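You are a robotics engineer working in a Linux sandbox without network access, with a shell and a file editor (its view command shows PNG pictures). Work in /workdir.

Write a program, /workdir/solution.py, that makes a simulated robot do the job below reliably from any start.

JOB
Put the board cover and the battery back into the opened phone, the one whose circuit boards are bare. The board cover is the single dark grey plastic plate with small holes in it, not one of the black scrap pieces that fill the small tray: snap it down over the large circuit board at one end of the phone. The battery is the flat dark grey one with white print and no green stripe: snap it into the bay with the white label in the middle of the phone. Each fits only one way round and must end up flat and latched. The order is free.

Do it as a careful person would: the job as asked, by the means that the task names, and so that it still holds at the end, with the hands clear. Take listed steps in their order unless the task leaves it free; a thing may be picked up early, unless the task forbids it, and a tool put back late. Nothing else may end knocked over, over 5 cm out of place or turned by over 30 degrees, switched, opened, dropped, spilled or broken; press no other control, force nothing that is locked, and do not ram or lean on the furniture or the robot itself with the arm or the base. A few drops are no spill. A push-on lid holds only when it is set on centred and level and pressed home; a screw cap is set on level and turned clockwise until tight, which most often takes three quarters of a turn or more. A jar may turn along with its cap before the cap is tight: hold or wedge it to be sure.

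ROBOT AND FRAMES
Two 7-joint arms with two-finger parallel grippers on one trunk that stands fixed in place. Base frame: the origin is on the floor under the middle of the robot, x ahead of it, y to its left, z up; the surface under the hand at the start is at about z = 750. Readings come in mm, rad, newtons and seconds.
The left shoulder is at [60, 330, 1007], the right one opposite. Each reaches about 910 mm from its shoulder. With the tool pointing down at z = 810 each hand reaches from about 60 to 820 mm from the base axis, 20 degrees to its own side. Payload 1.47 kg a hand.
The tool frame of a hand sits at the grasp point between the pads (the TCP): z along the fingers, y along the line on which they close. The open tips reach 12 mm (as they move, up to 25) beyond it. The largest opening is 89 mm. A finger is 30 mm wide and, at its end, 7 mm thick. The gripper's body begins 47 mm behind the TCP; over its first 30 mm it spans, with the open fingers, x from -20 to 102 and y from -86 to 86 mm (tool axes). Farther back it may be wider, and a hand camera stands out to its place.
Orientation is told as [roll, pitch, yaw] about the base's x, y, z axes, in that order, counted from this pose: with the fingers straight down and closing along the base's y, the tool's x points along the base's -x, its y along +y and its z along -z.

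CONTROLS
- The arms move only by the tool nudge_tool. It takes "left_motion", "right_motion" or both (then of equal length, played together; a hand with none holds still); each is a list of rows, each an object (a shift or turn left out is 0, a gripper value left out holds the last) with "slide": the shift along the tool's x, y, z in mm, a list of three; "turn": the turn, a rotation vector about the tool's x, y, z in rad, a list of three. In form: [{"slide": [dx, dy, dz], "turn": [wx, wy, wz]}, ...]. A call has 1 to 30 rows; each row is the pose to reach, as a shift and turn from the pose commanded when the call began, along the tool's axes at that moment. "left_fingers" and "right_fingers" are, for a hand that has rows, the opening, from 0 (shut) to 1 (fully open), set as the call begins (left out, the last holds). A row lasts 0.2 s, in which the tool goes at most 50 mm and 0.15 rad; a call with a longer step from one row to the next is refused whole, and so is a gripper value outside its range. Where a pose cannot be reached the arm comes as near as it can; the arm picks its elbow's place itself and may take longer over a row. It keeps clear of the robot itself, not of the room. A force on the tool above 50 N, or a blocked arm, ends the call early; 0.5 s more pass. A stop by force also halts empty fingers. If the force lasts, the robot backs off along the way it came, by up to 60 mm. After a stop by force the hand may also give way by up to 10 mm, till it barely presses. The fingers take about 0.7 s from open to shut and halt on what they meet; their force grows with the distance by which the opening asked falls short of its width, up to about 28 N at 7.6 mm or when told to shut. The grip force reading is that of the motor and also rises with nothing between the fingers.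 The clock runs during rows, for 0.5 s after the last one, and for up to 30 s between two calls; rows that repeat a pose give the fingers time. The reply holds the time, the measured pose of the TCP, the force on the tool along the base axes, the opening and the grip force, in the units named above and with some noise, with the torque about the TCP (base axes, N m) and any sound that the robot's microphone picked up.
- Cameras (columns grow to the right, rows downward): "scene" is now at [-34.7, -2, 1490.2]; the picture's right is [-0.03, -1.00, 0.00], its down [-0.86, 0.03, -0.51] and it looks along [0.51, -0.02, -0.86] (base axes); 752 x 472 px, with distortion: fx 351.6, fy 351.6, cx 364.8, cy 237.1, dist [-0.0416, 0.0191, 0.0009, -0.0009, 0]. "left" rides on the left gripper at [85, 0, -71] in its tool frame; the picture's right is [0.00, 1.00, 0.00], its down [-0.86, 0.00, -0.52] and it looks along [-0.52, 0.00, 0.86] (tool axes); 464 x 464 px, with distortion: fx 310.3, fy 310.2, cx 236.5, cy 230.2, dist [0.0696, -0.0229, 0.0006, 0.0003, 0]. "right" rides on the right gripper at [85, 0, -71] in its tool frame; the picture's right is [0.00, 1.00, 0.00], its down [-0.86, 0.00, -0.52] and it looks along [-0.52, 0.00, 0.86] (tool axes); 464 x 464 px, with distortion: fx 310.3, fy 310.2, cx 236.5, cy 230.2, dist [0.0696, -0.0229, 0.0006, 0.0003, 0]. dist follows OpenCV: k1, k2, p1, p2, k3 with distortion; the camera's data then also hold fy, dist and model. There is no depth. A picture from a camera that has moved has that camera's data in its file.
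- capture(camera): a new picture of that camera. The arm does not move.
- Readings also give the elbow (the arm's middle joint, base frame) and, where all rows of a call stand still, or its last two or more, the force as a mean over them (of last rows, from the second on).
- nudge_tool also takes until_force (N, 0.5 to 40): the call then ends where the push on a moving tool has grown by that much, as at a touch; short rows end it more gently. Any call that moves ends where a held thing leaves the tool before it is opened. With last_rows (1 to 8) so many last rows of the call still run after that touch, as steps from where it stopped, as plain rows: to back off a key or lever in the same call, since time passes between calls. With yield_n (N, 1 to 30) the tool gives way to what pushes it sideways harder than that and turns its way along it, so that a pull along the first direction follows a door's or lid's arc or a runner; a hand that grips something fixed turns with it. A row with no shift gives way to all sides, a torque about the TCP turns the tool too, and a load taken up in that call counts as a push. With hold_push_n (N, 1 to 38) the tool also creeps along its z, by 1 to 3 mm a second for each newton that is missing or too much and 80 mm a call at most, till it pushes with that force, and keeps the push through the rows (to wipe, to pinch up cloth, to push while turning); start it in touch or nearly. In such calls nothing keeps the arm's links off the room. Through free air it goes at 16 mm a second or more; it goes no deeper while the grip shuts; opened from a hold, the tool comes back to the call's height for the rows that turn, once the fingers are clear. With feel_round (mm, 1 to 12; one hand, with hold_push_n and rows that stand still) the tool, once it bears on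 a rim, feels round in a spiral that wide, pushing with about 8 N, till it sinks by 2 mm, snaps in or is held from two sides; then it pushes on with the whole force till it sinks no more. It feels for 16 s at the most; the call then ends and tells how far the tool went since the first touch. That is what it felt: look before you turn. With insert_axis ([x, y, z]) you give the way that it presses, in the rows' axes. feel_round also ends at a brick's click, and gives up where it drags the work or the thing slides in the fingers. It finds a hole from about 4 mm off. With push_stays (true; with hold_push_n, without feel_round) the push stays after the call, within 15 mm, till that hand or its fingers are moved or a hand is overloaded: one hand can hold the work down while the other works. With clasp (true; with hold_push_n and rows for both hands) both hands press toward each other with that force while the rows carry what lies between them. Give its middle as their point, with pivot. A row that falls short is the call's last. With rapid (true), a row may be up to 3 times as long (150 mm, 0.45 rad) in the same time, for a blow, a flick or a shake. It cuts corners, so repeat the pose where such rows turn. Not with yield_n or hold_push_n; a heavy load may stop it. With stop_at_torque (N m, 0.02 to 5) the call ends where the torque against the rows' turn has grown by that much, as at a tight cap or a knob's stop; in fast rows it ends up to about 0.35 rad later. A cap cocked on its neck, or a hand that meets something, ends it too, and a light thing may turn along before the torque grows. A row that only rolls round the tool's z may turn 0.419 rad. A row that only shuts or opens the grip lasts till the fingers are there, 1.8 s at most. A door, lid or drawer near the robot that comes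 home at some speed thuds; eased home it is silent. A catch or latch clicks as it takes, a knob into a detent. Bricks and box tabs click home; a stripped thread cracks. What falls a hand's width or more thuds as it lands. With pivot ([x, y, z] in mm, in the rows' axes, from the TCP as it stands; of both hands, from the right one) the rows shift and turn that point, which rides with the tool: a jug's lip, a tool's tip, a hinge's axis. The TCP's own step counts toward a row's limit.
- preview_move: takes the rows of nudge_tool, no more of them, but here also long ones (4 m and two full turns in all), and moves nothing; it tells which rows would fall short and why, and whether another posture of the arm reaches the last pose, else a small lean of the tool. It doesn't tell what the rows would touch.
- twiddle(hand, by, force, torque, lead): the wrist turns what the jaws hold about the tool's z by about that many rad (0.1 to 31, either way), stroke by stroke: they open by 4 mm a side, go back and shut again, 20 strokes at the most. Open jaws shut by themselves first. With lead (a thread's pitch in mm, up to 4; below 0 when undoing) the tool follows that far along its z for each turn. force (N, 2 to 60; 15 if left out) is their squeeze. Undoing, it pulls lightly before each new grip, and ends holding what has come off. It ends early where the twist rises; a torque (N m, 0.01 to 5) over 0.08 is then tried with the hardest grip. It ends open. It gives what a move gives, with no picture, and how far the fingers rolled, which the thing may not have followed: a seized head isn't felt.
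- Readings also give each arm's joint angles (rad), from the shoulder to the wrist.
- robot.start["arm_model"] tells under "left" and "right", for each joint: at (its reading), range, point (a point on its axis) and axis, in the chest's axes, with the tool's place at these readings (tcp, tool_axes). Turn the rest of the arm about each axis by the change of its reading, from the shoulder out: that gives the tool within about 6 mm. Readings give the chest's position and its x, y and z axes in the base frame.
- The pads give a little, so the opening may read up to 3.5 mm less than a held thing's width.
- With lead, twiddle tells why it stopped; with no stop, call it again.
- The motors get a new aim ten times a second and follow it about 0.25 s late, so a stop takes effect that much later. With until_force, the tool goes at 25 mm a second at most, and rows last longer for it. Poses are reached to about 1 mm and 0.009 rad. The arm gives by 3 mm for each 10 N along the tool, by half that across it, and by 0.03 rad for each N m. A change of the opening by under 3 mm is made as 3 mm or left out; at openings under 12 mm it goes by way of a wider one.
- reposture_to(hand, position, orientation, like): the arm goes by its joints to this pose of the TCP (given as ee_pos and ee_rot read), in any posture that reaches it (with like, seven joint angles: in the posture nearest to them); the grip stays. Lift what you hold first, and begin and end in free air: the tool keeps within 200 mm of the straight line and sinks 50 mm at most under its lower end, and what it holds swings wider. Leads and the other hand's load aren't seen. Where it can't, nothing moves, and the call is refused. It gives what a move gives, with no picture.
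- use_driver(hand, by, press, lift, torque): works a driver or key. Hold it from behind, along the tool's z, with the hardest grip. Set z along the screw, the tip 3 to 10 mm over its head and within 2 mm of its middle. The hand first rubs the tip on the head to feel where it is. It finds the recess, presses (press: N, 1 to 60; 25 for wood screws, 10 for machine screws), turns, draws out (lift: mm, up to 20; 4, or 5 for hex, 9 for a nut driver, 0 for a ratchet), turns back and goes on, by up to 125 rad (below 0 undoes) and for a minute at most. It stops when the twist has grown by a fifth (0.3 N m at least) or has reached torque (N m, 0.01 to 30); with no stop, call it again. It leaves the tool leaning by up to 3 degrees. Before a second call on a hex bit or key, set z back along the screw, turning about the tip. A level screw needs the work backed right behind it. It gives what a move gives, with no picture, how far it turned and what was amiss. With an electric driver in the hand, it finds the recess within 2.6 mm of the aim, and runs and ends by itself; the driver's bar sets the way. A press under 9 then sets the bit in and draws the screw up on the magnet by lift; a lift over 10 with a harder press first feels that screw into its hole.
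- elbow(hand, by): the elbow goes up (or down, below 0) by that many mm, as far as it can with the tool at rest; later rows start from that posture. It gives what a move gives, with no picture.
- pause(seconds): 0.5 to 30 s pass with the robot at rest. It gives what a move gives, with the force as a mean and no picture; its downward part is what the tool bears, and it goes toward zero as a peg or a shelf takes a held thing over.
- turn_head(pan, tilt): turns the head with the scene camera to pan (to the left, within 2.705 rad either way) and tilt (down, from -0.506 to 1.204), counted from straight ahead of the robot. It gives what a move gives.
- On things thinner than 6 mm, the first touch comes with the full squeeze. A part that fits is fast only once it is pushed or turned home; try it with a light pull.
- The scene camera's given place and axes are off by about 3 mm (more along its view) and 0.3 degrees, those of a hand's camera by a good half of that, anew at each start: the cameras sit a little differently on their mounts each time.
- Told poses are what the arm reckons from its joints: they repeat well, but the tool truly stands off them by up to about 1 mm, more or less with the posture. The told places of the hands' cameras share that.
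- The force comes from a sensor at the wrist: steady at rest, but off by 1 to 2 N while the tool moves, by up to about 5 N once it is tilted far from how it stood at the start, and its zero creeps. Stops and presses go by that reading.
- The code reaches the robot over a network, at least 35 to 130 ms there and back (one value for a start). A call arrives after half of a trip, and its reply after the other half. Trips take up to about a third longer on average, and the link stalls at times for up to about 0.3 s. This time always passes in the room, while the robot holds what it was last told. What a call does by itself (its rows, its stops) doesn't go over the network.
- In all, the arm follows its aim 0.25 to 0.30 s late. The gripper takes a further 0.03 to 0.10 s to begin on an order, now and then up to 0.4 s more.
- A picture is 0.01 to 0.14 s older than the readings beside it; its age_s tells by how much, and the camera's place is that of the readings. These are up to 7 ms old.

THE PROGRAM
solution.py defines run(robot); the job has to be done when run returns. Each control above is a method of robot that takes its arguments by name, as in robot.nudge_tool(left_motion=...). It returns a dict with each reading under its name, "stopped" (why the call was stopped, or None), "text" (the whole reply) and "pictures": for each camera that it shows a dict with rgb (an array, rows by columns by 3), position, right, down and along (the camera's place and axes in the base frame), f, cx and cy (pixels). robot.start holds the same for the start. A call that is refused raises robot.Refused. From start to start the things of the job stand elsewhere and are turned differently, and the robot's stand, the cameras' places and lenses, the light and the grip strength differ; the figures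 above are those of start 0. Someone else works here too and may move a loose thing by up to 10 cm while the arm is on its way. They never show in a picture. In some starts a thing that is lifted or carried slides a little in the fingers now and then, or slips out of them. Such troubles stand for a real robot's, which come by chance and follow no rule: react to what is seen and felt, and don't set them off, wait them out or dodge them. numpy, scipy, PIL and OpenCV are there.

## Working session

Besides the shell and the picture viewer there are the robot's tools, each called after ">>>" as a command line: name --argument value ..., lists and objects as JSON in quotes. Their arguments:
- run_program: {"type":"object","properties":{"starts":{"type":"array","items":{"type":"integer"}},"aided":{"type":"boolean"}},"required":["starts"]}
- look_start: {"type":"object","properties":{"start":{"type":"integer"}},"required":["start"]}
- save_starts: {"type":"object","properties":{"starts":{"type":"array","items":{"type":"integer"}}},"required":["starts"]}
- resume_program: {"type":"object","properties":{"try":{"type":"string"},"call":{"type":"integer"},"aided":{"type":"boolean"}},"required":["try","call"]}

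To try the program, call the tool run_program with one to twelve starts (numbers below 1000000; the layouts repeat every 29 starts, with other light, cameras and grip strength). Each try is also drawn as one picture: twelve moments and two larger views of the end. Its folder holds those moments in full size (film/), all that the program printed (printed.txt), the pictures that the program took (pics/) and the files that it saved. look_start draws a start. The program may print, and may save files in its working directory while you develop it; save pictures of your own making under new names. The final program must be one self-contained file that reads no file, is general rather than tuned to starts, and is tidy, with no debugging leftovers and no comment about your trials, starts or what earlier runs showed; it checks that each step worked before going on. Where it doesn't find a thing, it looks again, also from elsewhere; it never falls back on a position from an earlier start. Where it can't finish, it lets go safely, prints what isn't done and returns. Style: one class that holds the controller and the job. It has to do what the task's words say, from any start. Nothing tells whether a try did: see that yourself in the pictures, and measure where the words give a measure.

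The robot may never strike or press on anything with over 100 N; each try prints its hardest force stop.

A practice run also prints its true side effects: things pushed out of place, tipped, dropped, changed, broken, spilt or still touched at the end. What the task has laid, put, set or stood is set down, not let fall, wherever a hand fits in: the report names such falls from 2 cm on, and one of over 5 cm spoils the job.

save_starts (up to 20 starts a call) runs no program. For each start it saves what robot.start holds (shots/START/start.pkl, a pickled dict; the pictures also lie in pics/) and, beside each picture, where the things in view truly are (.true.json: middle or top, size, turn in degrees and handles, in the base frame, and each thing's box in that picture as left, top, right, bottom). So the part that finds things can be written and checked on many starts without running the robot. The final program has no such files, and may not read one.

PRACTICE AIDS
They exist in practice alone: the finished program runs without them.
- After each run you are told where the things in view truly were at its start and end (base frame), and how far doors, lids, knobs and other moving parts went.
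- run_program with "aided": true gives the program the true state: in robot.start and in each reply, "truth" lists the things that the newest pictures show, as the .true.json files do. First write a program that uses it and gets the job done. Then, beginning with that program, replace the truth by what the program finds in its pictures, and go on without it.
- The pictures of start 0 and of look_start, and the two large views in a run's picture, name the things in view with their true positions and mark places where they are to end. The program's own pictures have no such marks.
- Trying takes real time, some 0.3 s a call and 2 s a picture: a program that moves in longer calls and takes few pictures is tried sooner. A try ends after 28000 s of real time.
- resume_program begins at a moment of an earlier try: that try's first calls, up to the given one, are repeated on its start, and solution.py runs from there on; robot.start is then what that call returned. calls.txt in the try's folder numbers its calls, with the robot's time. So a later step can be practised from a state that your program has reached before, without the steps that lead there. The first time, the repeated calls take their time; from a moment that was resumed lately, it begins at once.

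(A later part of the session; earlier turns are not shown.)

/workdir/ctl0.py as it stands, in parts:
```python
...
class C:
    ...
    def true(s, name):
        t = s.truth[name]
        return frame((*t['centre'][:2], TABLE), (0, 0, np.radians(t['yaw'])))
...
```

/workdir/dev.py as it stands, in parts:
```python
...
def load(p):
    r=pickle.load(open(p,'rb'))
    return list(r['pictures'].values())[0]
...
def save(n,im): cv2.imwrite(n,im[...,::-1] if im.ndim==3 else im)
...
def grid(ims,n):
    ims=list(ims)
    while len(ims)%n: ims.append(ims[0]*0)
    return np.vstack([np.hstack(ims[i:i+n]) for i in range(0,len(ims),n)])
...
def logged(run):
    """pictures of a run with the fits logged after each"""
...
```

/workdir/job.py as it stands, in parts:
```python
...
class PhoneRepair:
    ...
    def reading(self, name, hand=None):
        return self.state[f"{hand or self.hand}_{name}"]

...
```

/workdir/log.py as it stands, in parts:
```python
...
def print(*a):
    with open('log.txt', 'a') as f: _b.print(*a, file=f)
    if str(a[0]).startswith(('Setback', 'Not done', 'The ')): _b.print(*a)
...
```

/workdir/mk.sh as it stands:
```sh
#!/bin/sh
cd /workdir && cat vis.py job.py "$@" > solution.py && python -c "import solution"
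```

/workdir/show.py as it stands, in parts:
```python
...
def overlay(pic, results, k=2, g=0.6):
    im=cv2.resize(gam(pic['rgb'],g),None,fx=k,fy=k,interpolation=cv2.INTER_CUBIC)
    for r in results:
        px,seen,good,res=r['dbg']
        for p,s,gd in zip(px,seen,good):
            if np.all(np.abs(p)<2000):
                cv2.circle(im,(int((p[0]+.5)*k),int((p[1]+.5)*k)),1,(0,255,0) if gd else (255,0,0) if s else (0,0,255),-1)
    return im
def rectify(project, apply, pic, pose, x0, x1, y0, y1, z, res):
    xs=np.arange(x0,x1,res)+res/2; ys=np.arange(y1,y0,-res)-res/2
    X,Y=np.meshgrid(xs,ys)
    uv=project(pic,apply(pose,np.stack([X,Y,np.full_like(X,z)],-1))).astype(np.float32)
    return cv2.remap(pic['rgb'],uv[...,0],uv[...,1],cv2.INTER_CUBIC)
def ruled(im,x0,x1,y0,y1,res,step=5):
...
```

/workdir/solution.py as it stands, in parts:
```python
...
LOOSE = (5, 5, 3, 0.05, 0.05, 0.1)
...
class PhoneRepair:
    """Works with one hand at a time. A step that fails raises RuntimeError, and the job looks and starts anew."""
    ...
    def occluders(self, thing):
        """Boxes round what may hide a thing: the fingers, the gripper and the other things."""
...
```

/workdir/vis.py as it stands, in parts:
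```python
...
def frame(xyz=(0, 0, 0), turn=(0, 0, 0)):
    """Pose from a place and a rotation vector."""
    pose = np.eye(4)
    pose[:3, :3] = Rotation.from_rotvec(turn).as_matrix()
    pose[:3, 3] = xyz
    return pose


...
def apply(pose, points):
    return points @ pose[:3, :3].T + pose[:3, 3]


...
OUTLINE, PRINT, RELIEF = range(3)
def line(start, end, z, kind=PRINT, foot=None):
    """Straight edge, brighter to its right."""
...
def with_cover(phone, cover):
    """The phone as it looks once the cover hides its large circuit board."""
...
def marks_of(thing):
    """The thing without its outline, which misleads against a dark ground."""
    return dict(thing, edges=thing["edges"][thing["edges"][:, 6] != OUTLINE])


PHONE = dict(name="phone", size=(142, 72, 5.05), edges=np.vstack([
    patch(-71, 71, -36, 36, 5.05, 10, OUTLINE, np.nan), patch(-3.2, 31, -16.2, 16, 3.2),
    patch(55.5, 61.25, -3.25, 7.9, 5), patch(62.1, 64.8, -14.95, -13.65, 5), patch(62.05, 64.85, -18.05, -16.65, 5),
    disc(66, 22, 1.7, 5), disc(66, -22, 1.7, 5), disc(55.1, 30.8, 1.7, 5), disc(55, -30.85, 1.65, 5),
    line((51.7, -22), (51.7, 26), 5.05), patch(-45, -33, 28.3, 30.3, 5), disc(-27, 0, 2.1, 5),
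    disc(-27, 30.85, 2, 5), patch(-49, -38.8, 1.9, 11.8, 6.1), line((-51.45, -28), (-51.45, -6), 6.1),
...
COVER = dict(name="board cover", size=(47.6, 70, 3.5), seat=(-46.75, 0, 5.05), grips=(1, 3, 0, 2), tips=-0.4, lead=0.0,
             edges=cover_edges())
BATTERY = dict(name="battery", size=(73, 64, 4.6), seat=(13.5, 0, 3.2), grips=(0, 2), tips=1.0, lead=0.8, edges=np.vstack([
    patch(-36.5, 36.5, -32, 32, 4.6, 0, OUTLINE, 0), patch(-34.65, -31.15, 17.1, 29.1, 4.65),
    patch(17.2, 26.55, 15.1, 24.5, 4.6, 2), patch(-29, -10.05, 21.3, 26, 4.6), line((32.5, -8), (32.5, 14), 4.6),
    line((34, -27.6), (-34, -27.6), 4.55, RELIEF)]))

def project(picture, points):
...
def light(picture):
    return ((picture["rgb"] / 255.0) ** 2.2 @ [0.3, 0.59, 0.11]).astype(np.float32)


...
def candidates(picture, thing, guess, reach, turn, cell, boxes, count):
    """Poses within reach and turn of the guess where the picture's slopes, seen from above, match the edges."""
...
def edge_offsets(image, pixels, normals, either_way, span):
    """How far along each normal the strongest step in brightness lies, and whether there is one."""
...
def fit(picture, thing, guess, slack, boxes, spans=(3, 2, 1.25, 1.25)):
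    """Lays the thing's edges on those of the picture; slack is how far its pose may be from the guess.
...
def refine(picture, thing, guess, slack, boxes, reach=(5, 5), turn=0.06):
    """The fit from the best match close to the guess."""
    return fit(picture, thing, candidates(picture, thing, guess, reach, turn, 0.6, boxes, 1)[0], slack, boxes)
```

```bash
cd /workdir && cat > /tmp/a.py <<'E'
from vis import *
from show import *
from dev import logged
import time
def sh(p): return f"{np.round(p[:3,3],1).tolist()} {np.round(Rotation.from_matrix(p[:3,:3]).as_euler('xyz',degrees=True),1).tolist()}"
FREE=(5,5,5,.12,.12,.1)
P4={p['n']:p for p in logged('016_start4')}; P6={p['n']:p for p in logged('016_start6')}
cases=[(P4[79],COVER,(556,-64),-177),(P4[85],COVER,(556,-64),-177),(P4[90],COVER,(556,-64),-177),(P6[140],BATTERY,(638,6),38),(P6[146],BATTERY,(638,6),38),(P6[156],BATTERY,(638,6),38),(P6[165],BATTERY,(640,-12),40),(P6[186],BATTERY,(672,50),0),(P6[261],BATTERY,(650,29),20),(P6[267],BATTERY,(650,29),20)]
ims=[]
for p,th,xy,yaw in cases:
    print(p['n'],th['name'])
    z=768 if p['n']==186 else 755
    m=marks_of(th)
    c=candidates(p,m,frame((*xy,z),(0,0,np.radians(yaw))),(50,50),np.pi,1.2,[],1)[0]
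    for spans in ((3,2,1.25,1.25),(6,4,3,2,1.25,1.25),(6,6,4,4,3,3,2,1.25,1.25)):
        t=time.time(); r=fit(p,m,c,FREE,[],spans); print('  ',len(spans),sh(r['pose']),round(r['marks'],2),f'{time.time()-t:.2f}s')
    t=time.time(); R=[]
    for a in (-.1,0,.1):
        for b in (-.1,0,.1):
            R.append(refine(p,m,c@frame(turn=(a,b,0)),FREE,[],(4,4),0.08))
    r=max(R,key=lambda r:r['marks']); r=fit(p,m,r['pose'],FREE,[]); print('   multi',sh(r['pose']),round(r['marks'],2),[round(x['marks'],2) for x in R],f'{time.time()-t:.2f}s')
E
python < /tmp/a.py | sed 's/np.float64//g'
```

```text
79 board cover
   4 [550.3, -63.7, 755.0] [0.1, -0.1, -177.7] 0.9 0.01s
   6 [550.3, -63.7, 755.0] [0.1, -0.1, -177.7] 0.9 0.02s
   9 [550.3, -63.7, 755.0] [0.1, -0.1, -177.7] 0.9 0.03s
   multi [550.3, -63.7, 755.0] [0.1, -0.1, -177.7] 0.9 [(0.89), (0.89), (0.89), (0.9), (0.9), (0.89), (0.9), (0.9), (0.89)] 0.51s
85 board cover
   4 [550.0, -63.4, 755.4] [-0.5, -0.4, -177.8] 0.89 0.01s
   6 [550.0, -63.4, 755.4] [-0.5, -0.4, -177.8] 0.89 0.02s
   9 [550.0, -63.4, 755.4] [-0.5, -0.4, -177.8] 0.89 0.03s
   multi [550.0, -63.4, 755.4] [-0.5, -0.4, -177.8] 0.89 [(0.89), (0.89), (0.89), (0.89), (0.89), (0.9), (0.89), (0.9), (0.9)] 0.48s
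90 board cover
   4 [548.5, -65.0, 755.3] [1.9, 1.8, -177.9] 0.74 0.01s
   6 [548.5, -65.0, 755.3] [1.9, 1.8, -177.9] 0.74 0.02s
   9 [548.5, -65.0, 755.3] [1.9, 1.8, -177.9] 0.74 0.03s
   multi [548.5, -65.0, 755.2] [1.6, 2.1, -177.8] 0.74 [(0.75), (0.75), (0.76), (0.73), (0.74), (0.74), (0.73), (0.73), (0.74)] 0.48s
140 battery
   4 [642.2, -12.6, 757.1] [1.0, -0.3, 41.7] 0.82 0.01s
   6 [642.2, -12.6, 757.1] [0.9, -0.4, 41.7] 0.82 0.02s
   9 [642.2, -12.6, 757.1] [0.9, -0.4, 41.7] 0.82 0.02s
   multi [641.6, -12.0, 754.7] [8.4, -0.1, 41.5] 0.96 [(0.81), (0.74), (0.74), (0.82), (0.82), (0.74), (0.41), (0.96), (0.96)] 0.63s
146 battery
   4 [640.0, -14.9, 760.3] [4.0, 4.0, 39.9] 0.76 0.01s
   6 [642.6, -12.5, 758.4] [-2.4, -0.1, 41.6] 0.74 0.01s
   9 [642.6, -12.5, 758.4] [-2.4, -0.1, 41.6] 0.74 0.02s
   multi [641.6, -12.0, 755.0] [8.5, 0.3, 41.4] 0.99 [(0.73), (0.73), (0.71), (0.66), (0.76), (0.77), (0.42), (0.99), (0.6)] 0.59s
156 battery
   4 [642.3, -12.1, 756.1] [1.7, -0.6, 41.9] 0.82 0.01s
   6 [642.3, -12.1, 756.1] [1.7, -0.6, 41.9] 0.82 0.01s
   9 [642.3, -12.1, 756.1] [1.7, -0.6, 41.9] 0.82 0.02s
   multi [641.1, -11.8, 754.7] [8.4, 0.2, 41.4] 0.99 [(0.81), (0.82), (0.71), (0.81), (0.81), (0.71), (0.99), (0.78), (0.99)] 0.62s
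165 battery
   4 [642.9, -15.5, 756.4] [7.0, 1.7, 41.1] 0.69 0.01s
   6 [640.0, -16.4, 760.4] [5.0, 4.1, 40.5] 0.71 0.02s
   9 [640.8, -15.5, 760.4] [2.4, 3.1, 40.8] 0.65 0.02s
   multi [641.8, -11.7, 754.6] [8.6, 0.1, 41.5] 0.99 [(0.49), (0.99), (0.55), (0.51), (0.99), (0.44), (0.59), (0.99), (0.59)] 0.71s
186 battery
   4 [675.7, 48.8, 767.2] [-1.5, -1.1, 0.6] 0.44 0.01s
   6 [670.8, 48.1, 770.5] [0.3, -1.9, 0.0] 0.51 0.01s
   9 [671.4, 47.8, 769.7] [-0.5, -2.8, -1.2] 0.61 0.02s
   multi [673.8, 48.8, 767.1] [0.3, -4.5, -0.0] 0.62 [(0.61), (0.6), (0.36), (0.62), (0.41), (0.34), (0.64), (0.43), (0.36)] 0.60s
261 battery
   4 [659.1, 34.3, 757.1] [0.7, 2.9, 13.7] 0.99 0.01s
   6 [659.1, 34.3, 757.1] [0.7, 2.9, 13.7] 0.99 0.01s
   9 [659.1, 34.3, 757.1] [0.7, 2.9, 13.7] 0.99 0.02s
   multi [659.0, 34.3, 757.1] [0.7, 2.9, 13.7] 0.99 [(0.99), (0.99), (0.99), (0.57), (0.99), (0.99), (0.58), (0.99), (0.99)] 0.61s
267 battery
   4 [659.0, 34.7, 757.2] [0.9, 2.9, 13.8] 0.99 0.01s
   6 [659.0, 34.7, 757.2] [0.9, 2.9, 13.8] 0.99 0.01s
   9 [659.0, 34.7, 757.2] [0.9, 2.9, 13.8] 0.99 0.02s
   multi [659.0, 34.7, 757.2] [0.9, 2.9, 13.8] 0.99 [(0.54), (0.99), (0.99), (0.56), (0.99), (0.99), (0.56), (0.99), (0.99)] 0.58s
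```

```bash
cd /workdir && cat > /tmp/a.py <<'E'
from vis import *
from show import *
from dev import logged
avg=[];far=[]
for s in (1,6,8,11,12):
    P=logged(f'016_start{s}')
    for p in P:
        if not any(k in p['step'] for k in ('pick batt','confirm batt','inspect batt','line_up batt')): continue
        F=[f for f in p['fits'] if 'batt' in f[0] and f[3]>0.95]
        if not F: continue
        T=F[0][1]
        im=(rectify(project,apply,p,T,-40,40,-35,35,4.6,0.1)/255.)**2.2@[.3,.59,.11]
        L=np.log(im+0.004); L-=np.median(L[100:-100,100:-100])
        (far if 'confirm' in p['step'] else avg).append(L)
print(len(avg),len(far))
save('v/a.png',np.hstack([ruled(np.dstack([np.clip(70+np.median(a,0)*80,0,255).astype(np.uint8)]*3),-40,40,-35,35,0.1,5) for a in (avg,far)]))
E
python < /tmp/a.py
```

```text
46 9
```

View /workdir/v/a.png

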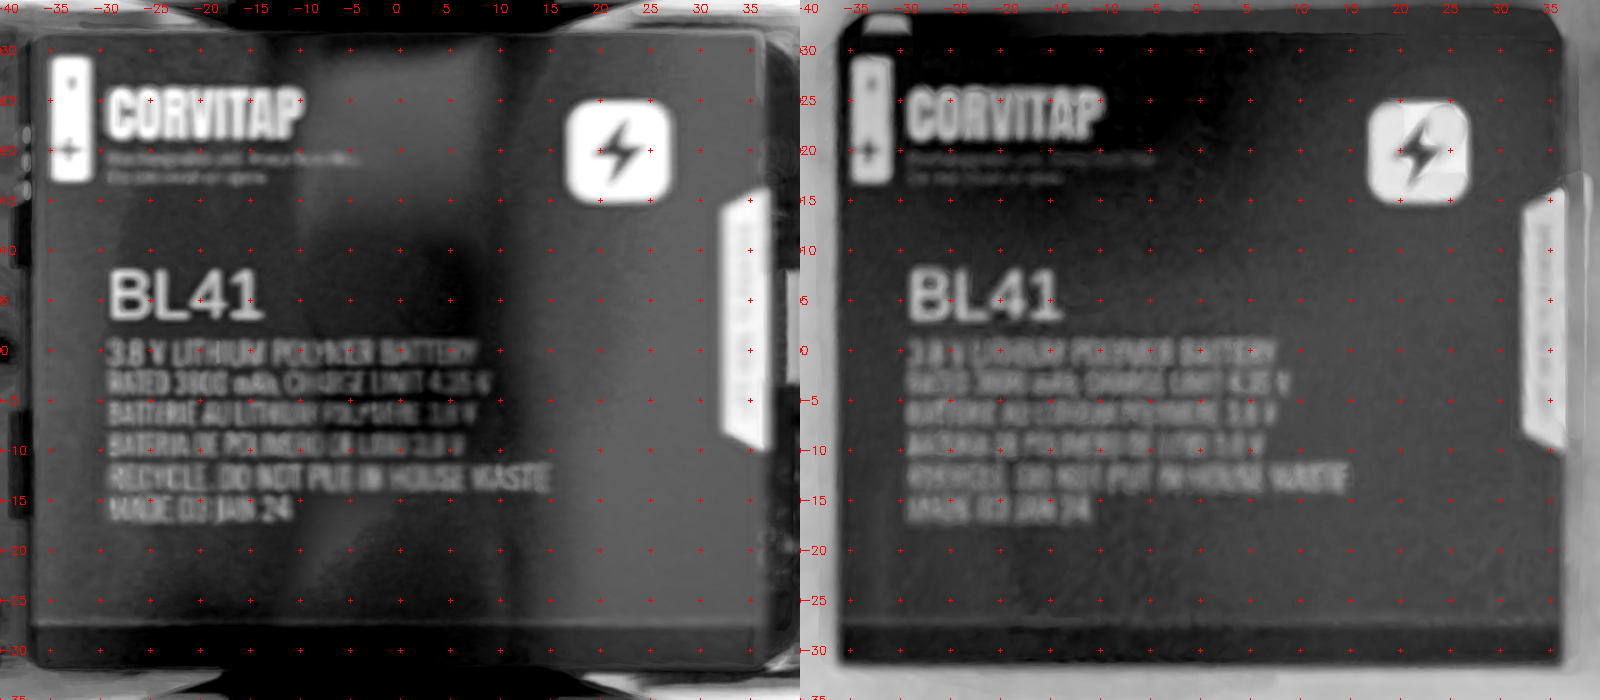

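```bash
cd /workdir && cat > /tmp/a.py <<'E'
from vis import *
from show import *
from dev import logged
extra=[line((-29.2,-17),(-29.2,1),4.6),line((-11,-17.1),(-29,-17.1),4.6),line((15,-13.9),(-9,-13.9),4.6),line((-12,1),(7.5,1),4.6)]
res=[[] for e in extra]
for s in (1,6,8,11,12):
    P=logged(f'016_start{s}')
    for p in P:
        if not any(k in p['step'] for k in ('pick batt','confirm batt','inspect batt','line_up batt')): continue
        F=[f for f in p['fits'] if 'batt' in f[0] and f[3]>0.95]
        if not F: continue
        T=F[0][1]
        for e,r in zip(extra,res):
            px=project(p,apply(T,e[:,:3])); tn=project(p,apply(T,e[:,:3]+e[:,[4,3,2]]*[-.1,.1,0]))-px
            n=tn[:,::-1]*[-1,1]/norm(tn,axis=1,keepdims=True)
            k=((project(p,apply(T,e[:,:3]+e[:,[3,4,2]]*[.1,.1,0]))-px)*n).sum(1)/.1
            o,sh=edge_offsets(light(p),px,n,e[:,6]==RELIEF,2)
            r.append((np.median(o/k),np.mean(sh&(abs(o-np.median(o))<.6))))
for r in res: r=np.array(r); print(np.round(np.percentile(r[:,0],[10,50,90]),2),np.round(np.percentile(r[:,1],[10,50]),2))
E
python < /tmp/a.py
```

```text
[-0.11  0.05  0.21] [0.83 0.92]
[-0.03  0.01  0.08] [0.75 0.83]
[-0.11 -0.06 -0.01] [0.81 0.88]
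[-0.03  0.04  0.13] [0.88 1.  ]
```

```bash
cd /workdir && python - <<'E'
s=open('vis.py').read()
s=s.replace('''    line((34, -27.6), (-34, -27.6), 4.55, RELIEF)]))''','''    line((-29.15, -17), (-29.15, 1), 4.6), line((-11, -17.1), (-29, -17.1), 4.6), line((15, -13.95), (-9, -13.95), 4.6),
    line((-12, 0.95), (7.5, 0.95), 4.6), line((34, -27.6), (-34, -27.6), 4.55, RELIEF)]))''')
open('vis.py','w').write(s)
E
./mk.sh; cat > /tmp/a.py <<'E'
from solution import *
from show import *
from dev import logged
def sh(p): return f"{np.round(p[:3,3],2).tolist()} {np.round(Rotation.from_matrix(p[:3,:3]).as_euler('xyz',degrees=True),1).tolist()}"
PC=with_cover(PHONE,COVER); ims=[]
class R: start=None
for s in (1,11,8,12):
    P=logged(f'016_start{s}')
    for p in [p for p in P if 'line_up batt' in p['step']][-2:-1]+P[-1:]:
        B=[f for f in p['fits'] if 'batt' in f[0]][0][1]; T=[f for f in p['fits'] if 'phone' in f[0]][0][1]
        mv=p['mv'].split('[');pos=eval('['+mv[1]);rot=eval('['+mv[2].split(']')[0]+']');w=float(p['mv'].split(' w ')[1].split()[0])
        c=PhoneRepair(R); c.state={'left_ee_pos':pos,'left_ee_rot':rot,'left_grip_width':w}; c.places={'battery':B}
        b=fit(p,marks_of(BATTERY),B,LOOSE,c.occluders(BATTERY)); bx=c.occluders(PHONE)
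        cv=refine(p,marks_of(COVER),T@frame(COVER['seat']),LOOSE,bx)
        ph=refine(p,PC,T,(5,5,3,.004,.004,.1),bx)
        print(s,p['n'],'phone z',ph['pose'][2,3].round(2),'m',round(ph['marks'],2),'batt',sh(inv(ph['pose']@frame(BATTERY['seat']))@b['pose']),'cover',sh(inv(ph['pose']@frame(COVER['seat']))@cv['pose']),round(cv['marks'],2))
        if p is not P[-1]: ims.append(overlay(p,[ph,b],2)[60:840,140:800])
save('v/a.png',grid(ims,2))
E
python < /tmp/a.py
```

```text
1 176 phone z 750.23 m 0.83 batt [0.53, 0.4, 7.24] [-0.6, -0.3, 0.1] cover [0.13, -0.0, -0.48] [-0.2, -0.2, 0.1] 0.82
1 189 phone z 749.88 m 0.81 batt [0.93, 0.04, -0.03] [0.3, -0.1, -0.0] cover [0.1, 0.05, -0.41] [0.1, -0.6, 0.7] 0.86
11 110 phone z 750.14 m 0.8 batt [0.57, 0.11, 7.67] [0.3, -0.3, -0.1] cover [-0.03, -0.03, 0.04] [-0.2, 0.4, 0.0] 0.84
11 125 phone z 750.1 m 0.88 batt [1.02, 0.03, -0.08] [-0.2, -0.2, 0.0] cover [0.07, -0.02, -0.19] [-0.1, -0.4, 0.1] 0.87
8 233 phone z 750.08 m 0.66 batt [1.48, -0.32, 7.6] [0.2, 0.0, -0.1] cover [0.1, -0.03, 0.08] [0.0, -0.4, -0.2] 0.63
8 246 phone z 749.95 m 0.68 batt [0.01, -0.01, 0.13] [-0.1, -0.2, 0.1] cover [-0.09, -0.05, -0.1] [0.0, 0.1, -0.2] 0.64
12 190 phone z 752.34 m 0.66 batt [1.17, -0.08, 5.26] [0.1, -0.4, 0.2] cover [0.17, 0.01, 0.08] [-0.3, -0.1, 0.7] 0.66
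12 202 phone z 752.24 m 0.76 batt [-0.06, 0.03, -0.05] [-0.1, 0.0, 0.1] cover [-0.2, 0.01, -0.16] [-0.1, 0.3, 0.2] 0.7
```

View /workdir/v/a.png

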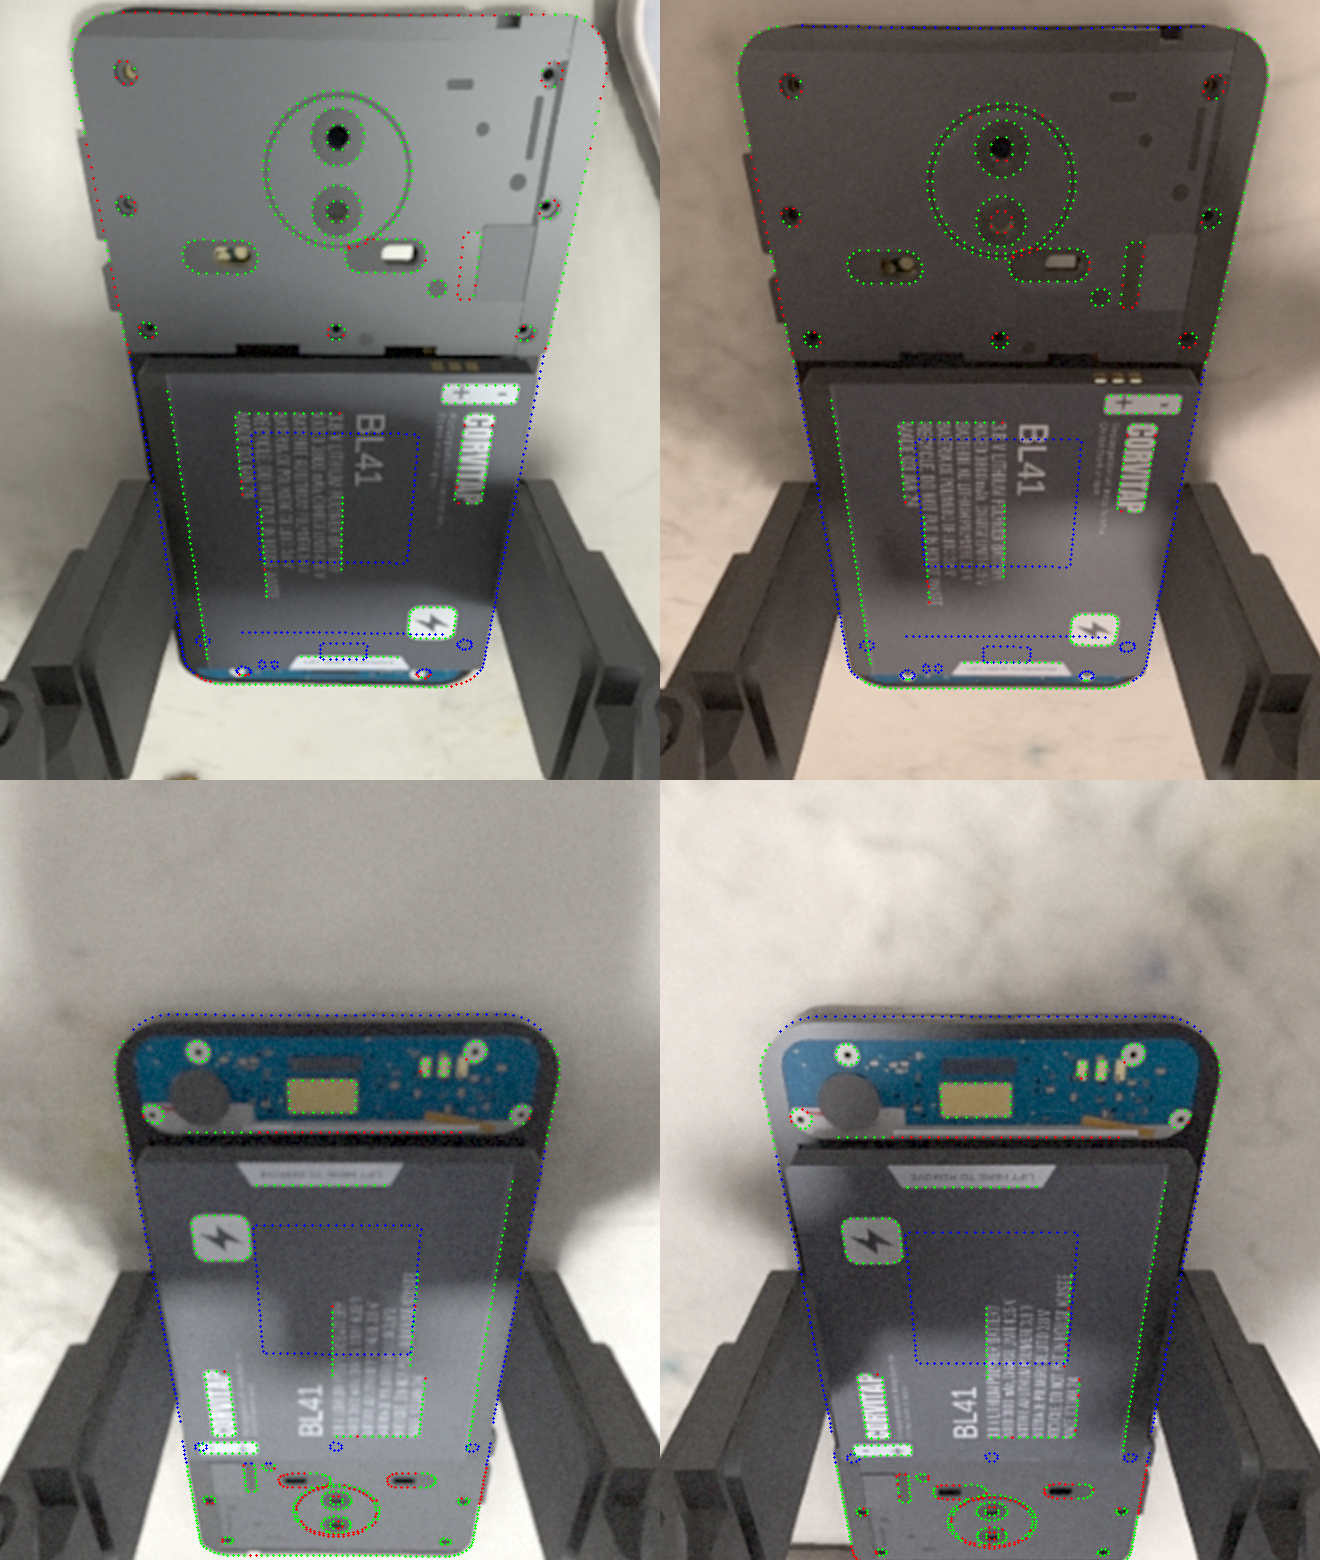

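```bash
cd /workdir && cat > /tmp/a.py <<'E'
from solution import *
from show import *
from dev import logged
avg=[]
for s in (1,4,6,8,11,12):
    P=logged(f'016_start{s}')
    for p in P:
        F=[f for f in p['fits'] if 'phone' in f[0] and f[3]>0.85]
        if not F or 'confirm phone' not in p['step'] or any('batt' in q['step'] for q in P if q['n']<p['n']): continue
        T=F[0][1]
        im=(rectify(project,apply,p,T,-75,75,-40,40,5.0,0.1)/255.)**2.2
        L=np.log(im+0.004); L-=np.median(L[100:-100,100:-100])
        avg.append(L)
print(len(avg))
save('v/a.png',ruled(np.clip(80+np.median(avg,0)*45,0,255).astype(np.uint8),-75,75,-40,40,0.1,5))
E
python < /tmp/a.py
```

```text
15
```

View /workdir/v/a.png

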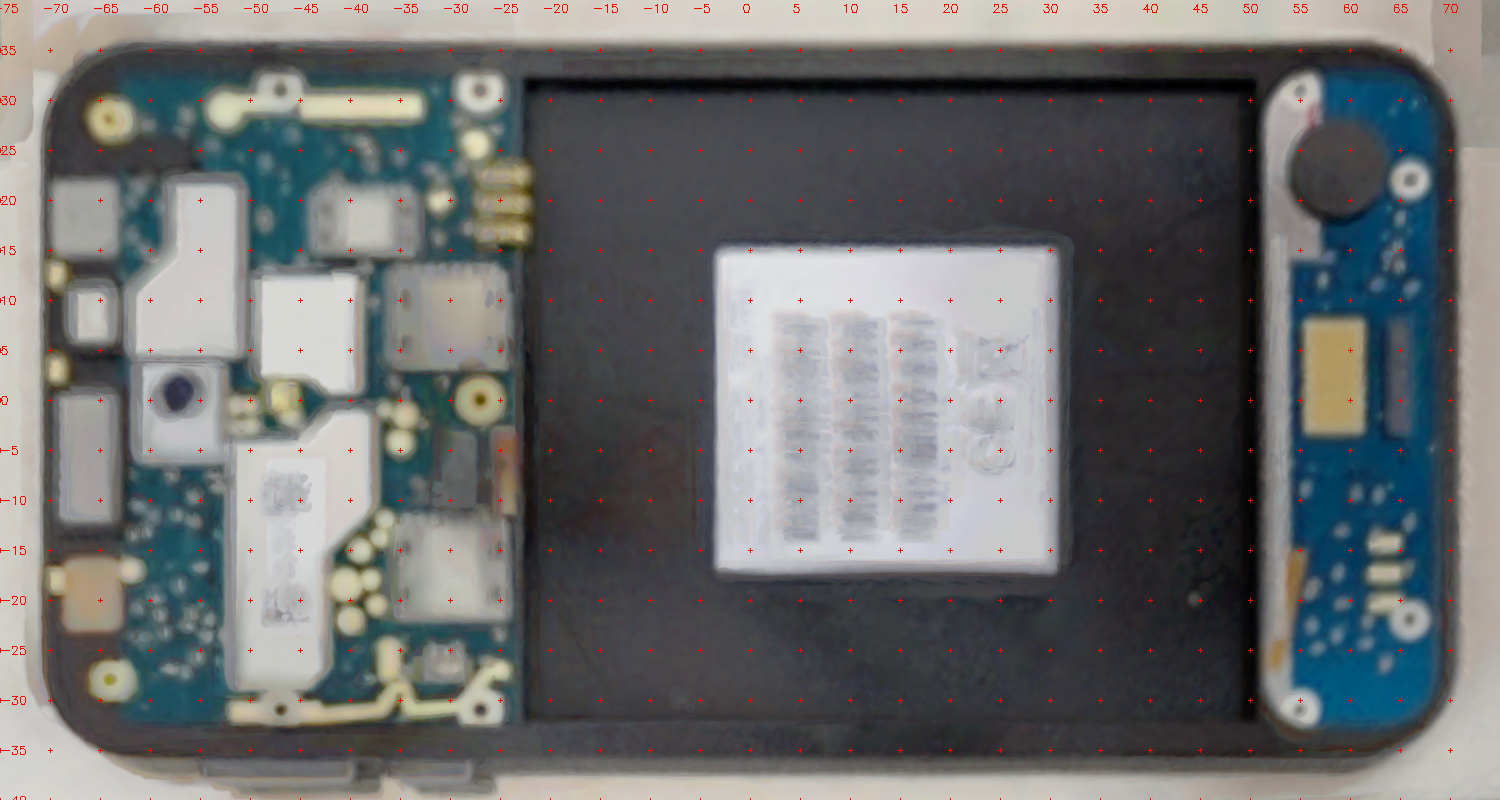

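```bash
cd /workdir && grep -v '^    picture\|  fit' runs/016_start4/log.txt | cut -c1-120 | awk '/\[111\] park/{f=1} f' | sed -n '1,34p'; grep -n 'preview' runs/016_start4/calls.txt | awk -F: '$1>150 && $1<185' | tr '\n' ';'; echo; echo ==8; grep -v '^    picture' runs/016_start8/log.txt | cut -c1-130 | awk '/pick board/{f=1} f' | grep -v 'fit phone' | head -48
```

```text
[111] park
    mv l [478.9, 150.3, 1019.3] [-0.005, 0.007, -0.002] Fz -0.3 w 88.9  
    mv l [349.8, 399.8, 1001.0] [0.002, 0.007, 0.297] Fz -0.2 w 88.9  
    mv r [350.2, -400.0, 1020.1] [0.0, 0.005, -0.3] Fz -0.2 w 88.9  
    mv r [479.8, -149.2, 1019.8] [-0.002, -0.002, 0.005] Fz -0.2 w 88.9  
[119] confirm board cover
    mv r [479.7, -149.5, 1019.8] [-0.002, -0.002, 0.005] Fz 0.0 w 88.9  
    mv r [498.1, -154.4, 815.1] [-0.004, 0.002, 0.005] Fz 0.1 w 88.9  
[123] confirm board cover
    mv r [498.0, -154.4, 815.1] [-0.004, 0.002, 0.005] Fz -0.1 w 88.9  
    mv r [500.0, -153.3, 815.0] [-0.004, 0.002, 0.005] Fz -0.1 w 88.9  
[126] park
    mv r [500.0, -153.3, 815.0] [-0.004, 0.002, 0.005] Fz 0.0 w 88.9  
    mv r [500.0, -154.1, 915.1] [-0.004, 0.002, 0.005] Fz -0.2 w 88.9  
    mv r [349.3, -399.5, 999.3] [-0.003, 0.002, -0.304] Fz 0.0 w 88.9  
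    mv l [350.1, 400.2, 1020.5] [0.0, 0.005, 0.303] Fz -0.1 w 88.9  
Setback: the left hand cannot reach [ 620.   50. 1020.]
[133] find phone
[133] confirm phone
    mv l [350.1, 400.1, 1020.4] [0.0, 0.007, 0.304] Fz -0.1 w 88.9  
[134] park
    mv l [350.1, 400.1, 1020.4] [0.0, 0.005, 0.304] Fz -0.1 w 88.9  
    mv l [350.3, 400.2, 1000.4] [0.0, 0.005, 0.297] Fz 0.3 w 88.9  
    mv r [507.4, -63.6, 815.3] [-0.005, 0.002, -0.304] Fz -0.2 w 88.9  
[140] find board cover
[140] park
    mv r [507.4, -63.8, 815.4] [-0.005, 0.002, -0.304] Fz 0.0 w 88.9  
    mv r [507.3, -65.1, 915.4] [-0.003, 0.002, -0.304] Fz -0.2 w 88.9  
    mv r [350.7, -399.8, 999.3] [-0.003, 0.002, -0.302] Fz 0.1 w 88.9  
    mv l [350.3, 399.7, 1020.4] [0.0, 0.005, 0.297] Fz -0.1 w 88.9  
Setback: the left hand cannot reach [ 520.    0. 1020.]
[148] find phone
[148] confirm phone
    mv l [350.3, 399.6, 1020.3] [0.0, 0.005, 0.297] Fz -0.2 w 88.9  
152:152 135.7 s preview_move;154:154 136.9 s preview_move;159:159 143.8 s preview_move;162:162 147.8 s preview_move;163:163 147.9 s preview_move;165:165 148.9 s preview_move;166:166 149.0 s preview_move;167:167 149.0 s preview_move;169:169 150.1 s preview_move;171:171 151.3 s preview_move;176:176 158.0 s preview_move;179:179 162.1 s preview_move;180:180 162.1 s preview_move;182:182 163.2 s preview_move;183:183 163.2 s preview_move;184:184 163.3 s preview_move;
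==8
[21] pick board cover 2
    mv l [591.1, 100.4, 814.9] [0.0, 0.005, -1.572] Fz 0.2 w 80.0  
    mv l [590.8, 100.3, 778.8] [0.0, 0.005, -1.572] Fz 0.3 w 80.0  
      fit d cover [591.25, 98.79, 750.16] [0.01, -0.03, 90.13] seen 216 o 0.76 m 0.56
Setback: the board cover is no longer under the hand
[32] find phone
[32] confirm phone
    mv l [591.0, 101.0, 815.2] [0.002, 0.005, -1.572] Fz 0.3 w 80.0  
    mv l [660.2, 33.8, 814.7] [-0.004, 0.004, -1.571] Fz 0.2 w 88.8  
[35] find board cover
[35] confirm board cover
    mv l [660.2, 33.7, 814.7] [-0.002, 0.002, -1.571] Fz 0.2 w 88.8  
    mv l [590.6, 100.4, 814.9] [-0.002, 0.002, -1.571] Fz 0.2 w 88.8  
      fit d cover [591.31, 98.88, 750.06] [-0.03, -0.06, 90.01] seen 216 o 0.83 m 0.75
      fit d cover [591.3, 99.03, 750.14] [0.05, -0.05, -89.92] seen 216 o 0.54 m 0.26
      fit d cover [589.53, 97.57, 750.09] [0.02, -0.01, -112.57] seen 216 o 0.26 m 0.27
  plan ('left', 2) room [np.float64(14.5), np.float64(-7.6)] cam {'left': np.float64(4.177502389750543)}
[39] pick board cover 2
    mv l [591.9, 99.2, 814.7] [-0.002, 0.002, -1.571] Fz 0.0 w 80.0  
    mv l [591.7, 98.7, 778.8] [-0.004, 0.004, -1.572] Fz 0.2 w 80.0  
      fit d cover [591.7, 98.91, 749.87] [-0.0, -0.09, 90.11] seen 216 o 0.80 m 0.65
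    mv l [591.8, 98.7, 770.2] [-0.004, 0.002, -1.571] Fz -0.1 w 80.0  
    mv l [592.3, 99.0, 766.0] [-0.002, 0.002, -1.571] Fz 0.9 w 80.0 touch 2.5 
    mv l [591.9, 99.3, 769.3] [-0.002, 0.002, -1.571] Fz -0.1 w 80.0  
    mv l [594.7, 97.7, 778.3] [0.011, 0.001, -1.571] Fz 13.9 w 0.0  
    mv l [595.1, 97.2, 778.1] [0.011, 0.001, -1.573] Fz 0.3 w 79.6  
Setback: the fingers did not get hold of the board cover
[52] find phone
[52] confirm phone
    mv l [592.4, 99.0, 805.6] [-0.002, 0.007, -1.571] Fz 0.0 w 79.6  
    mv l [592.5, 99.0, 815.6] [-0.002, 0.007, -1.571] Fz 0.0 w 79.6  
    mv l [660.6, 31.5, 815.2] [-0.002, 0.007, -1.571] Fz 0.3 w 88.8  
[55] find board cover
[55] confirm board cover
    mv l [660.7, 31.9, 815.1] [-0.002, 0.007, -1.571] Fz 0.2 w 88.8  
    mv l [590.7, 98.9, 814.4] [-0.002, 0.007, -1.571] Fz 0.1 w 88.8  
      fit d cover [595.33, 97.99, 749.98] [0.05, -0.12, 90.01] seen 216 o 0.83 m 0.69
      fit d cover [595.32, 98.31, 750.09] [-0.04, -0.08, -89.78] seen 216 o 0.62 m 0.33
      fit d cover [593.69, 88.62, 750.0] [-0.02, -0.02, -112.44] seen 204 o 0.20 m 0.39
  plan ('left', 2) room [np.float64(13.9), np.float64(-8.4)] cam {'left': np.float64(4.177502389750543)}
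[59] pick board cover 2
    mv l [595.8, 98.1, 815.2] [-0.002, 0.007, -1.571] Fz -0.1 w 79.6  
    mv l [596.3, 97.3, 779.0] [-0.002, -0.002, -1.571] Fz -0.4 w 79.6  
    mv l [594.9, 98.5, 779.1] [-0.002, -0.002, -1.571] Fz -0.1 w 79.6  
      fit d cover [595.11, 97.91, 749.9] [-0.06, -0.05, 90.03] seen 216 o 0.73 m 0.60
Setback: the board cover is no longer under the hand
[63] find phone
[63] confirm phone
```

```bash
cd /workdir && grep -v '^    picture\|^    mv' runs/016_start1/log.txt | cut -c1-130 | head -60
```

```text
[0] park
[4] find phone
      fit phone [666.8, -14.04, 754.12] [-0.22, -0.53, -78.21] seen 288 o 1.00 m 0.94
      fit phone [673.82, -41.5, 752.3] [-0.7, 0.24, 101.91] seen 288 o 0.49 m 0.52
      fit phone [661.8, 4.86, 753.0] [-4.53, 0.65, 101.71] seen 288 o 0.59 m 0.30
[7] confirm phone
      fit phone [671.24, -15.18, 751.33] [2.03, 0.65, -77.23] seen 288 o 0.66 m 0.55
      fit phone [676.08, -40.65, 752.06] [-1.9, 0.34, 101.86] seen 273 o 0.45 m 0.39
      fit phone [662.37, -33.12, 749.41] [-0.46, 0.54, 11.86] seen 288 o 0.21 m 0.32
[12] confirm phone
      fit phone [670.88, -14.18, 751.78] [1.95, 0.62, -77.26] seen 287 o 0.72 m 0.55
      fit phone [675.19, -39.37, 753.25] [-1.32, 0.17, 102.01] seen 288 o 0.42 m 0.38
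      fit phone [674.33, -23.82, 750.32] [-1.24, -0.53, 103.58] seen 288 o 0.24 m 0.27
[16] park
      fit phone [671.55, -6.68, 752.4] [0.93, -1.38, -79.67] seen 288 o 1.00 m 0.73
      fit phone [666.42, 13.4, 752.43] [-2.1, 0.98, 101.09] seen 288 o 0.82 m 0.35
      fit phone [679.0, -34.1, 750.36] [-1.15, 0.54, 100.87] seen 288 o 0.53 m 0.52
[25] confirm phone
      fit phone [671.11, -15.33, 751.84] [2.07, 0.87, -77.03] seen 288 o 0.74 m 0.50
      fit phone [667.4, 4.08, 750.64] [-0.41, -1.14, 100.33] seen 268 o 0.23 m 0.19
      fit phone [675.4, -40.25, 753.34] [-1.4, 0.05, 102.13] seen 288 o 0.47 m 0.35
[32] confirm phone
      fit phone [671.67, -15.6, 751.38] [2.45, 0.55, -77.36] seen 288 o 0.54 m 0.49
      fit phone [667.77, 2.62, 751.01] [0.76, -1.89, 101.27] seen 288 o 0.38 m 0.14
      fit phone [676.16, -40.43, 752.48] [-2.05, 0.37, 101.82] seen 285 o 0.50 m 0.38
      fit phone [668.61, -14.58, 753.66] [0.54, -0.74, -78.41] seen 205 o 1.00 m 0.95
      fit phone [670.45, -16.02, 751.75] [-0.41, 0.73, 101.32] seen 244 o 1.00 m 0.34
      fit phone [664.12, 6.38, 754.34] [0.9, 1.98, 100.95] seen 247 o 0.75 m 0.19
[41] confirm phone
      fit phone [670.62, -15.35, 751.86] [1.83, 0.73, -77.22] seen 288 o 0.75 m 0.50
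      fit phone [675.58, -40.83, 752.42] [-1.79, 0.09, 102.06] seen 273 o 0.44 m 0.37
      fit phone [663.05, 3.47, 750.08] [0.81, -0.91, 106.81] seen 288 o 0.17 m 0.18
[47] confirm phone
      fit phone [670.46, -15.09, 752.32] [1.62, 0.87, -77.06] seen 288 o 0.74 m 0.52
      fit phone [675.82, -40.64, 752.37] [-1.84, 0.06, 102.11] seen 273 o 0.43 m 0.38
      fit phone [662.6, 3.72, 750.59] [0.56, -0.29, 106.49] seen 288 o 0.21 m 0.18
[50] park
      fit phone [670.21, -9.01, 751.17] [0.09, -0.02, -78.26] seen 239 o 1.00 m 0.95
      fit phone [676.57, -36.06, 750.28] [-0.5, -0.15, 102.14] seen 256 o 0.47 m 0.48
      fit phone [685.66, -19.04, 750.62] [0.84, 1.9, -170.55] seen 288 o 0.24 m 0.27
[62] confirm phone
      fit phone [670.27, -8.42, 751.66] [-0.04, -0.01, -78.23] seen 288 o 0.99 m 0.92
      fit phone [664.99, 10.25, 752.06] [-1.99, 0.8, 101.03] seen 288 o 0.49 m 0.24
      fit phone [675.69, -35.66, 751.8] [-0.16, 0.11, 101.65] seen 273 o 0.44 m 0.46
[70] find board cover
[70] park
      fit d cover [536.85, 45.84, 754.9] [-0.71, 0.14, 89.66] seen 216 o 0.79 m 0.53
      fit d cover [536.28, 45.81, 755.43] [2.85, -1.22, -90.71] seen 216 o 0.72 m 0.16
      fit d cover [548.89, -160.43, 747.84] [0.46, -0.16, 0.14] seen 216 o 0.56 m 0.22
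[82] confirm board cover
      fit d cover [537.9, 46.86, 754.8] [0.32, 0.35, 89.86] seen 216 o 0.95 m 0.83
      fit d cover [537.99, 46.88, 754.68] [-0.28, -0.22, -90.16] seen 216 o 0.66 m 0.17
      fit d cover [542.27, 46.31, 751.41] [-0.69, 0.94, 65.31] seen 216 o 0.11 m 0.43
  plan ('left', 1) room [np.float64(37.5), np.float64(73.6)] cam {'right': np.float64(1.6605670912766755), 'left': np.float64(4.80
[86] pick board cover 1
      fit d cover [541.32, 49.62, 749.32] [0.14, 0.04, 89.92] seen 216 o 0.99 m 0.80
[104] set_in board cover
[104] line_up board cover
      fit d cover [661.79, 36.29, 767.91] [-0.42, 0.18, -78.37] seen 216 o 0.00 m 0.83
      fit phone [668.45, -13.05, 750.55] [0.02, -0.14, -78.01] seen 95 o 1.00 m 0.98
```

```bash
cd /workdir && python - <<'E'
import json,glob
for f in glob.glob('shots/1/pics/*scene*.true.json'):
    for t in json.load(open(f))['things']:
        if t['name'] in('opened phone','black board cover','old phone battery'): print(t['name'],t['centre'],t['yaw'])
E
cat > exp1.py <<'E'

def run(robot):
    s = PhoneRepair(robot)
    def show(tag):
        print('The', tag, s.reading('joint angles'), s.reading('elbow'), s.reading('ee_pos'))
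    def prev(goal, turn):
        tool = s.tool()
        rows = [dict(slide=list(tool[:3, :3].T @ ((np.array(goal) - tool[:3, 3]) * k)), turn=[0, 0, -turn * k]) for k in (1 / 3, 2 / 3, 1)]
        print('The', goal, robot.preview_move(left_motion=rows)['text'][:600])
    show('now')
    prev((520, 0, 1020), -0.3); prev((508, -64, 815), 0); prev((620, 50, 1020), -0.3)
    print('The', {k: (v['at'], v['range']) if isinstance(v, dict) else v for k, v in enumerate(robot.start.get('arm_model', {}).get('left', {}).get('joints', []))})
    s.state = robot.reposture_to(hand='left', position=[350, 400, 1000], orientation=[0, 0, 0.3], like=[1.316, -0.456, -1.025, 2.087, -0.398, 1.319, -2.7])
    show('reposture'); print('The', s.state['text'][-300:])
    prev((520, 0, 1020), -0.3); prev((508, -64, 815), 0); prev((620, 50, 1020), -0.3)
E
./mk.sh log.py exp1.py
```

```text
opened phone [670.0, -10.0, 753.0] -78.0
old phone battery [540.0, -150.0, 753.0] 90.0
black board cover [540.0, 50.0, 752.0] 90.0
```

>>> resume_program --try "016_start4" --call 151

```text
start 4: the program ran to its end; ended at 142 s after 7 calls; force stops 0; side effects: none; picture: runs/018_start4/film.png
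truly, at the start (base frame, mm): opened phone middle [507.0, -65.0, 753.0], turned -177.0 degrees; speaker module middle [750.0, 280.0, 752.0], turned -90.0 degrees; black board cover middle [490.0, 50.0, 752.0], turned 90.0 degrees; white back cover middle [718.0, 46.0, 754.0], turned 136.0 degrees; old phone battery middle [490.0, -150.0, 753.0], turned 90.0 degrees; black desk bin middle [783.0, 452.0, 810.0], turned -90.0 degrees; blue wiping cloth middle [826.0, -16.0, 770.0], its own corners [[803.0, 50.0, 751.0], [766.0, -47.0, 751.0], [855.0, -83.0, 782.0], [889.0, 13.0, 782.0]], 94% lying open; metal spudger middle [631.0, -230.0, 754.0], turned -158.0 degrees; blue double brush middle [638.0, -203.0, 759.0], turned -63.0 degrees; curved tweezers middle [621.0, -280.0, 758.0], turned 138.0 degrees; curved tweezers leg middle [630.0, -279.0, 756.0], turned to -0.0 degrees (shut 0.0, open 6.0); screwdriver swivel middle [750.0, -102.0, 758.0], turned to 0.0 degrees (shut 0.0, open 360.0); precision screwdriver middle [694.0, -143.0, 757.0], turned -144.0 degrees; bottle cap middle [839.0, -125.0, 901.0], turned -90.0 degrees; scrap speaker frame middle [887.0, -32.0, 766.0], turned -76.0 degrees; scrap board cover middle [885.0, -35.0, 762.0], turned 16.0 degrees
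truly, at the end (base frame, mm): opened phone middle [507.0, -65.0, 753.0], turned -177.0 degrees; new phone battery middle [500.0, -600.0, 753.0], turned -78.0 degrees; charger switch middle [625.0, -449.0, 770.0], slid to 0.0 (shut 0.0, open 14.0); old phone battery middle [490.0, -150.0, 753.0], turned 90.0 degrees; curved tweezers middle [621.0, -280.0, 758.0], turned 138.0 degrees; curved tweezers leg middle [630.0, -279.0, 756.0], turned to -0.0 degrees (shut 0.0, open 6.0); battery charger middle [664.0, -484.0, 758.0], turned -90.0 degrees; metal spudger middle [631.0, -230.0, 754.0], turned -158.0 degrees; blue double brush middle [638.0, -203.0, 759.0], turned -63.0 degrees; steel parts dish middle [510.0, -720.0, 771.0], turned -90.0 degrees
truly, parts that move: curved tweezers leg turns from 0 (shut) to 6 (open) degrees: -0 at the start, -0 to -0 on the way, -0 at the end; screwdriver swivel turns from 0 (shut) to 360 (open) degrees: 0 at the start, 0 to 0 on the way, 0 at the end; charger switch slides from 0 (shut) to 14 (open) mm: 0 at the start, 0 to 0 on the way, 0 at the end; straight tweezers leg turns from 0 (shut) to 8 (open) degrees: -0 at the start, -0 to -0 on the way, -0 at the end; broad tweezers leg turns from 0 (shut) to 4 (open) degrees: -0 at the start, -0 to -0 on the way, -0 at the end
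```

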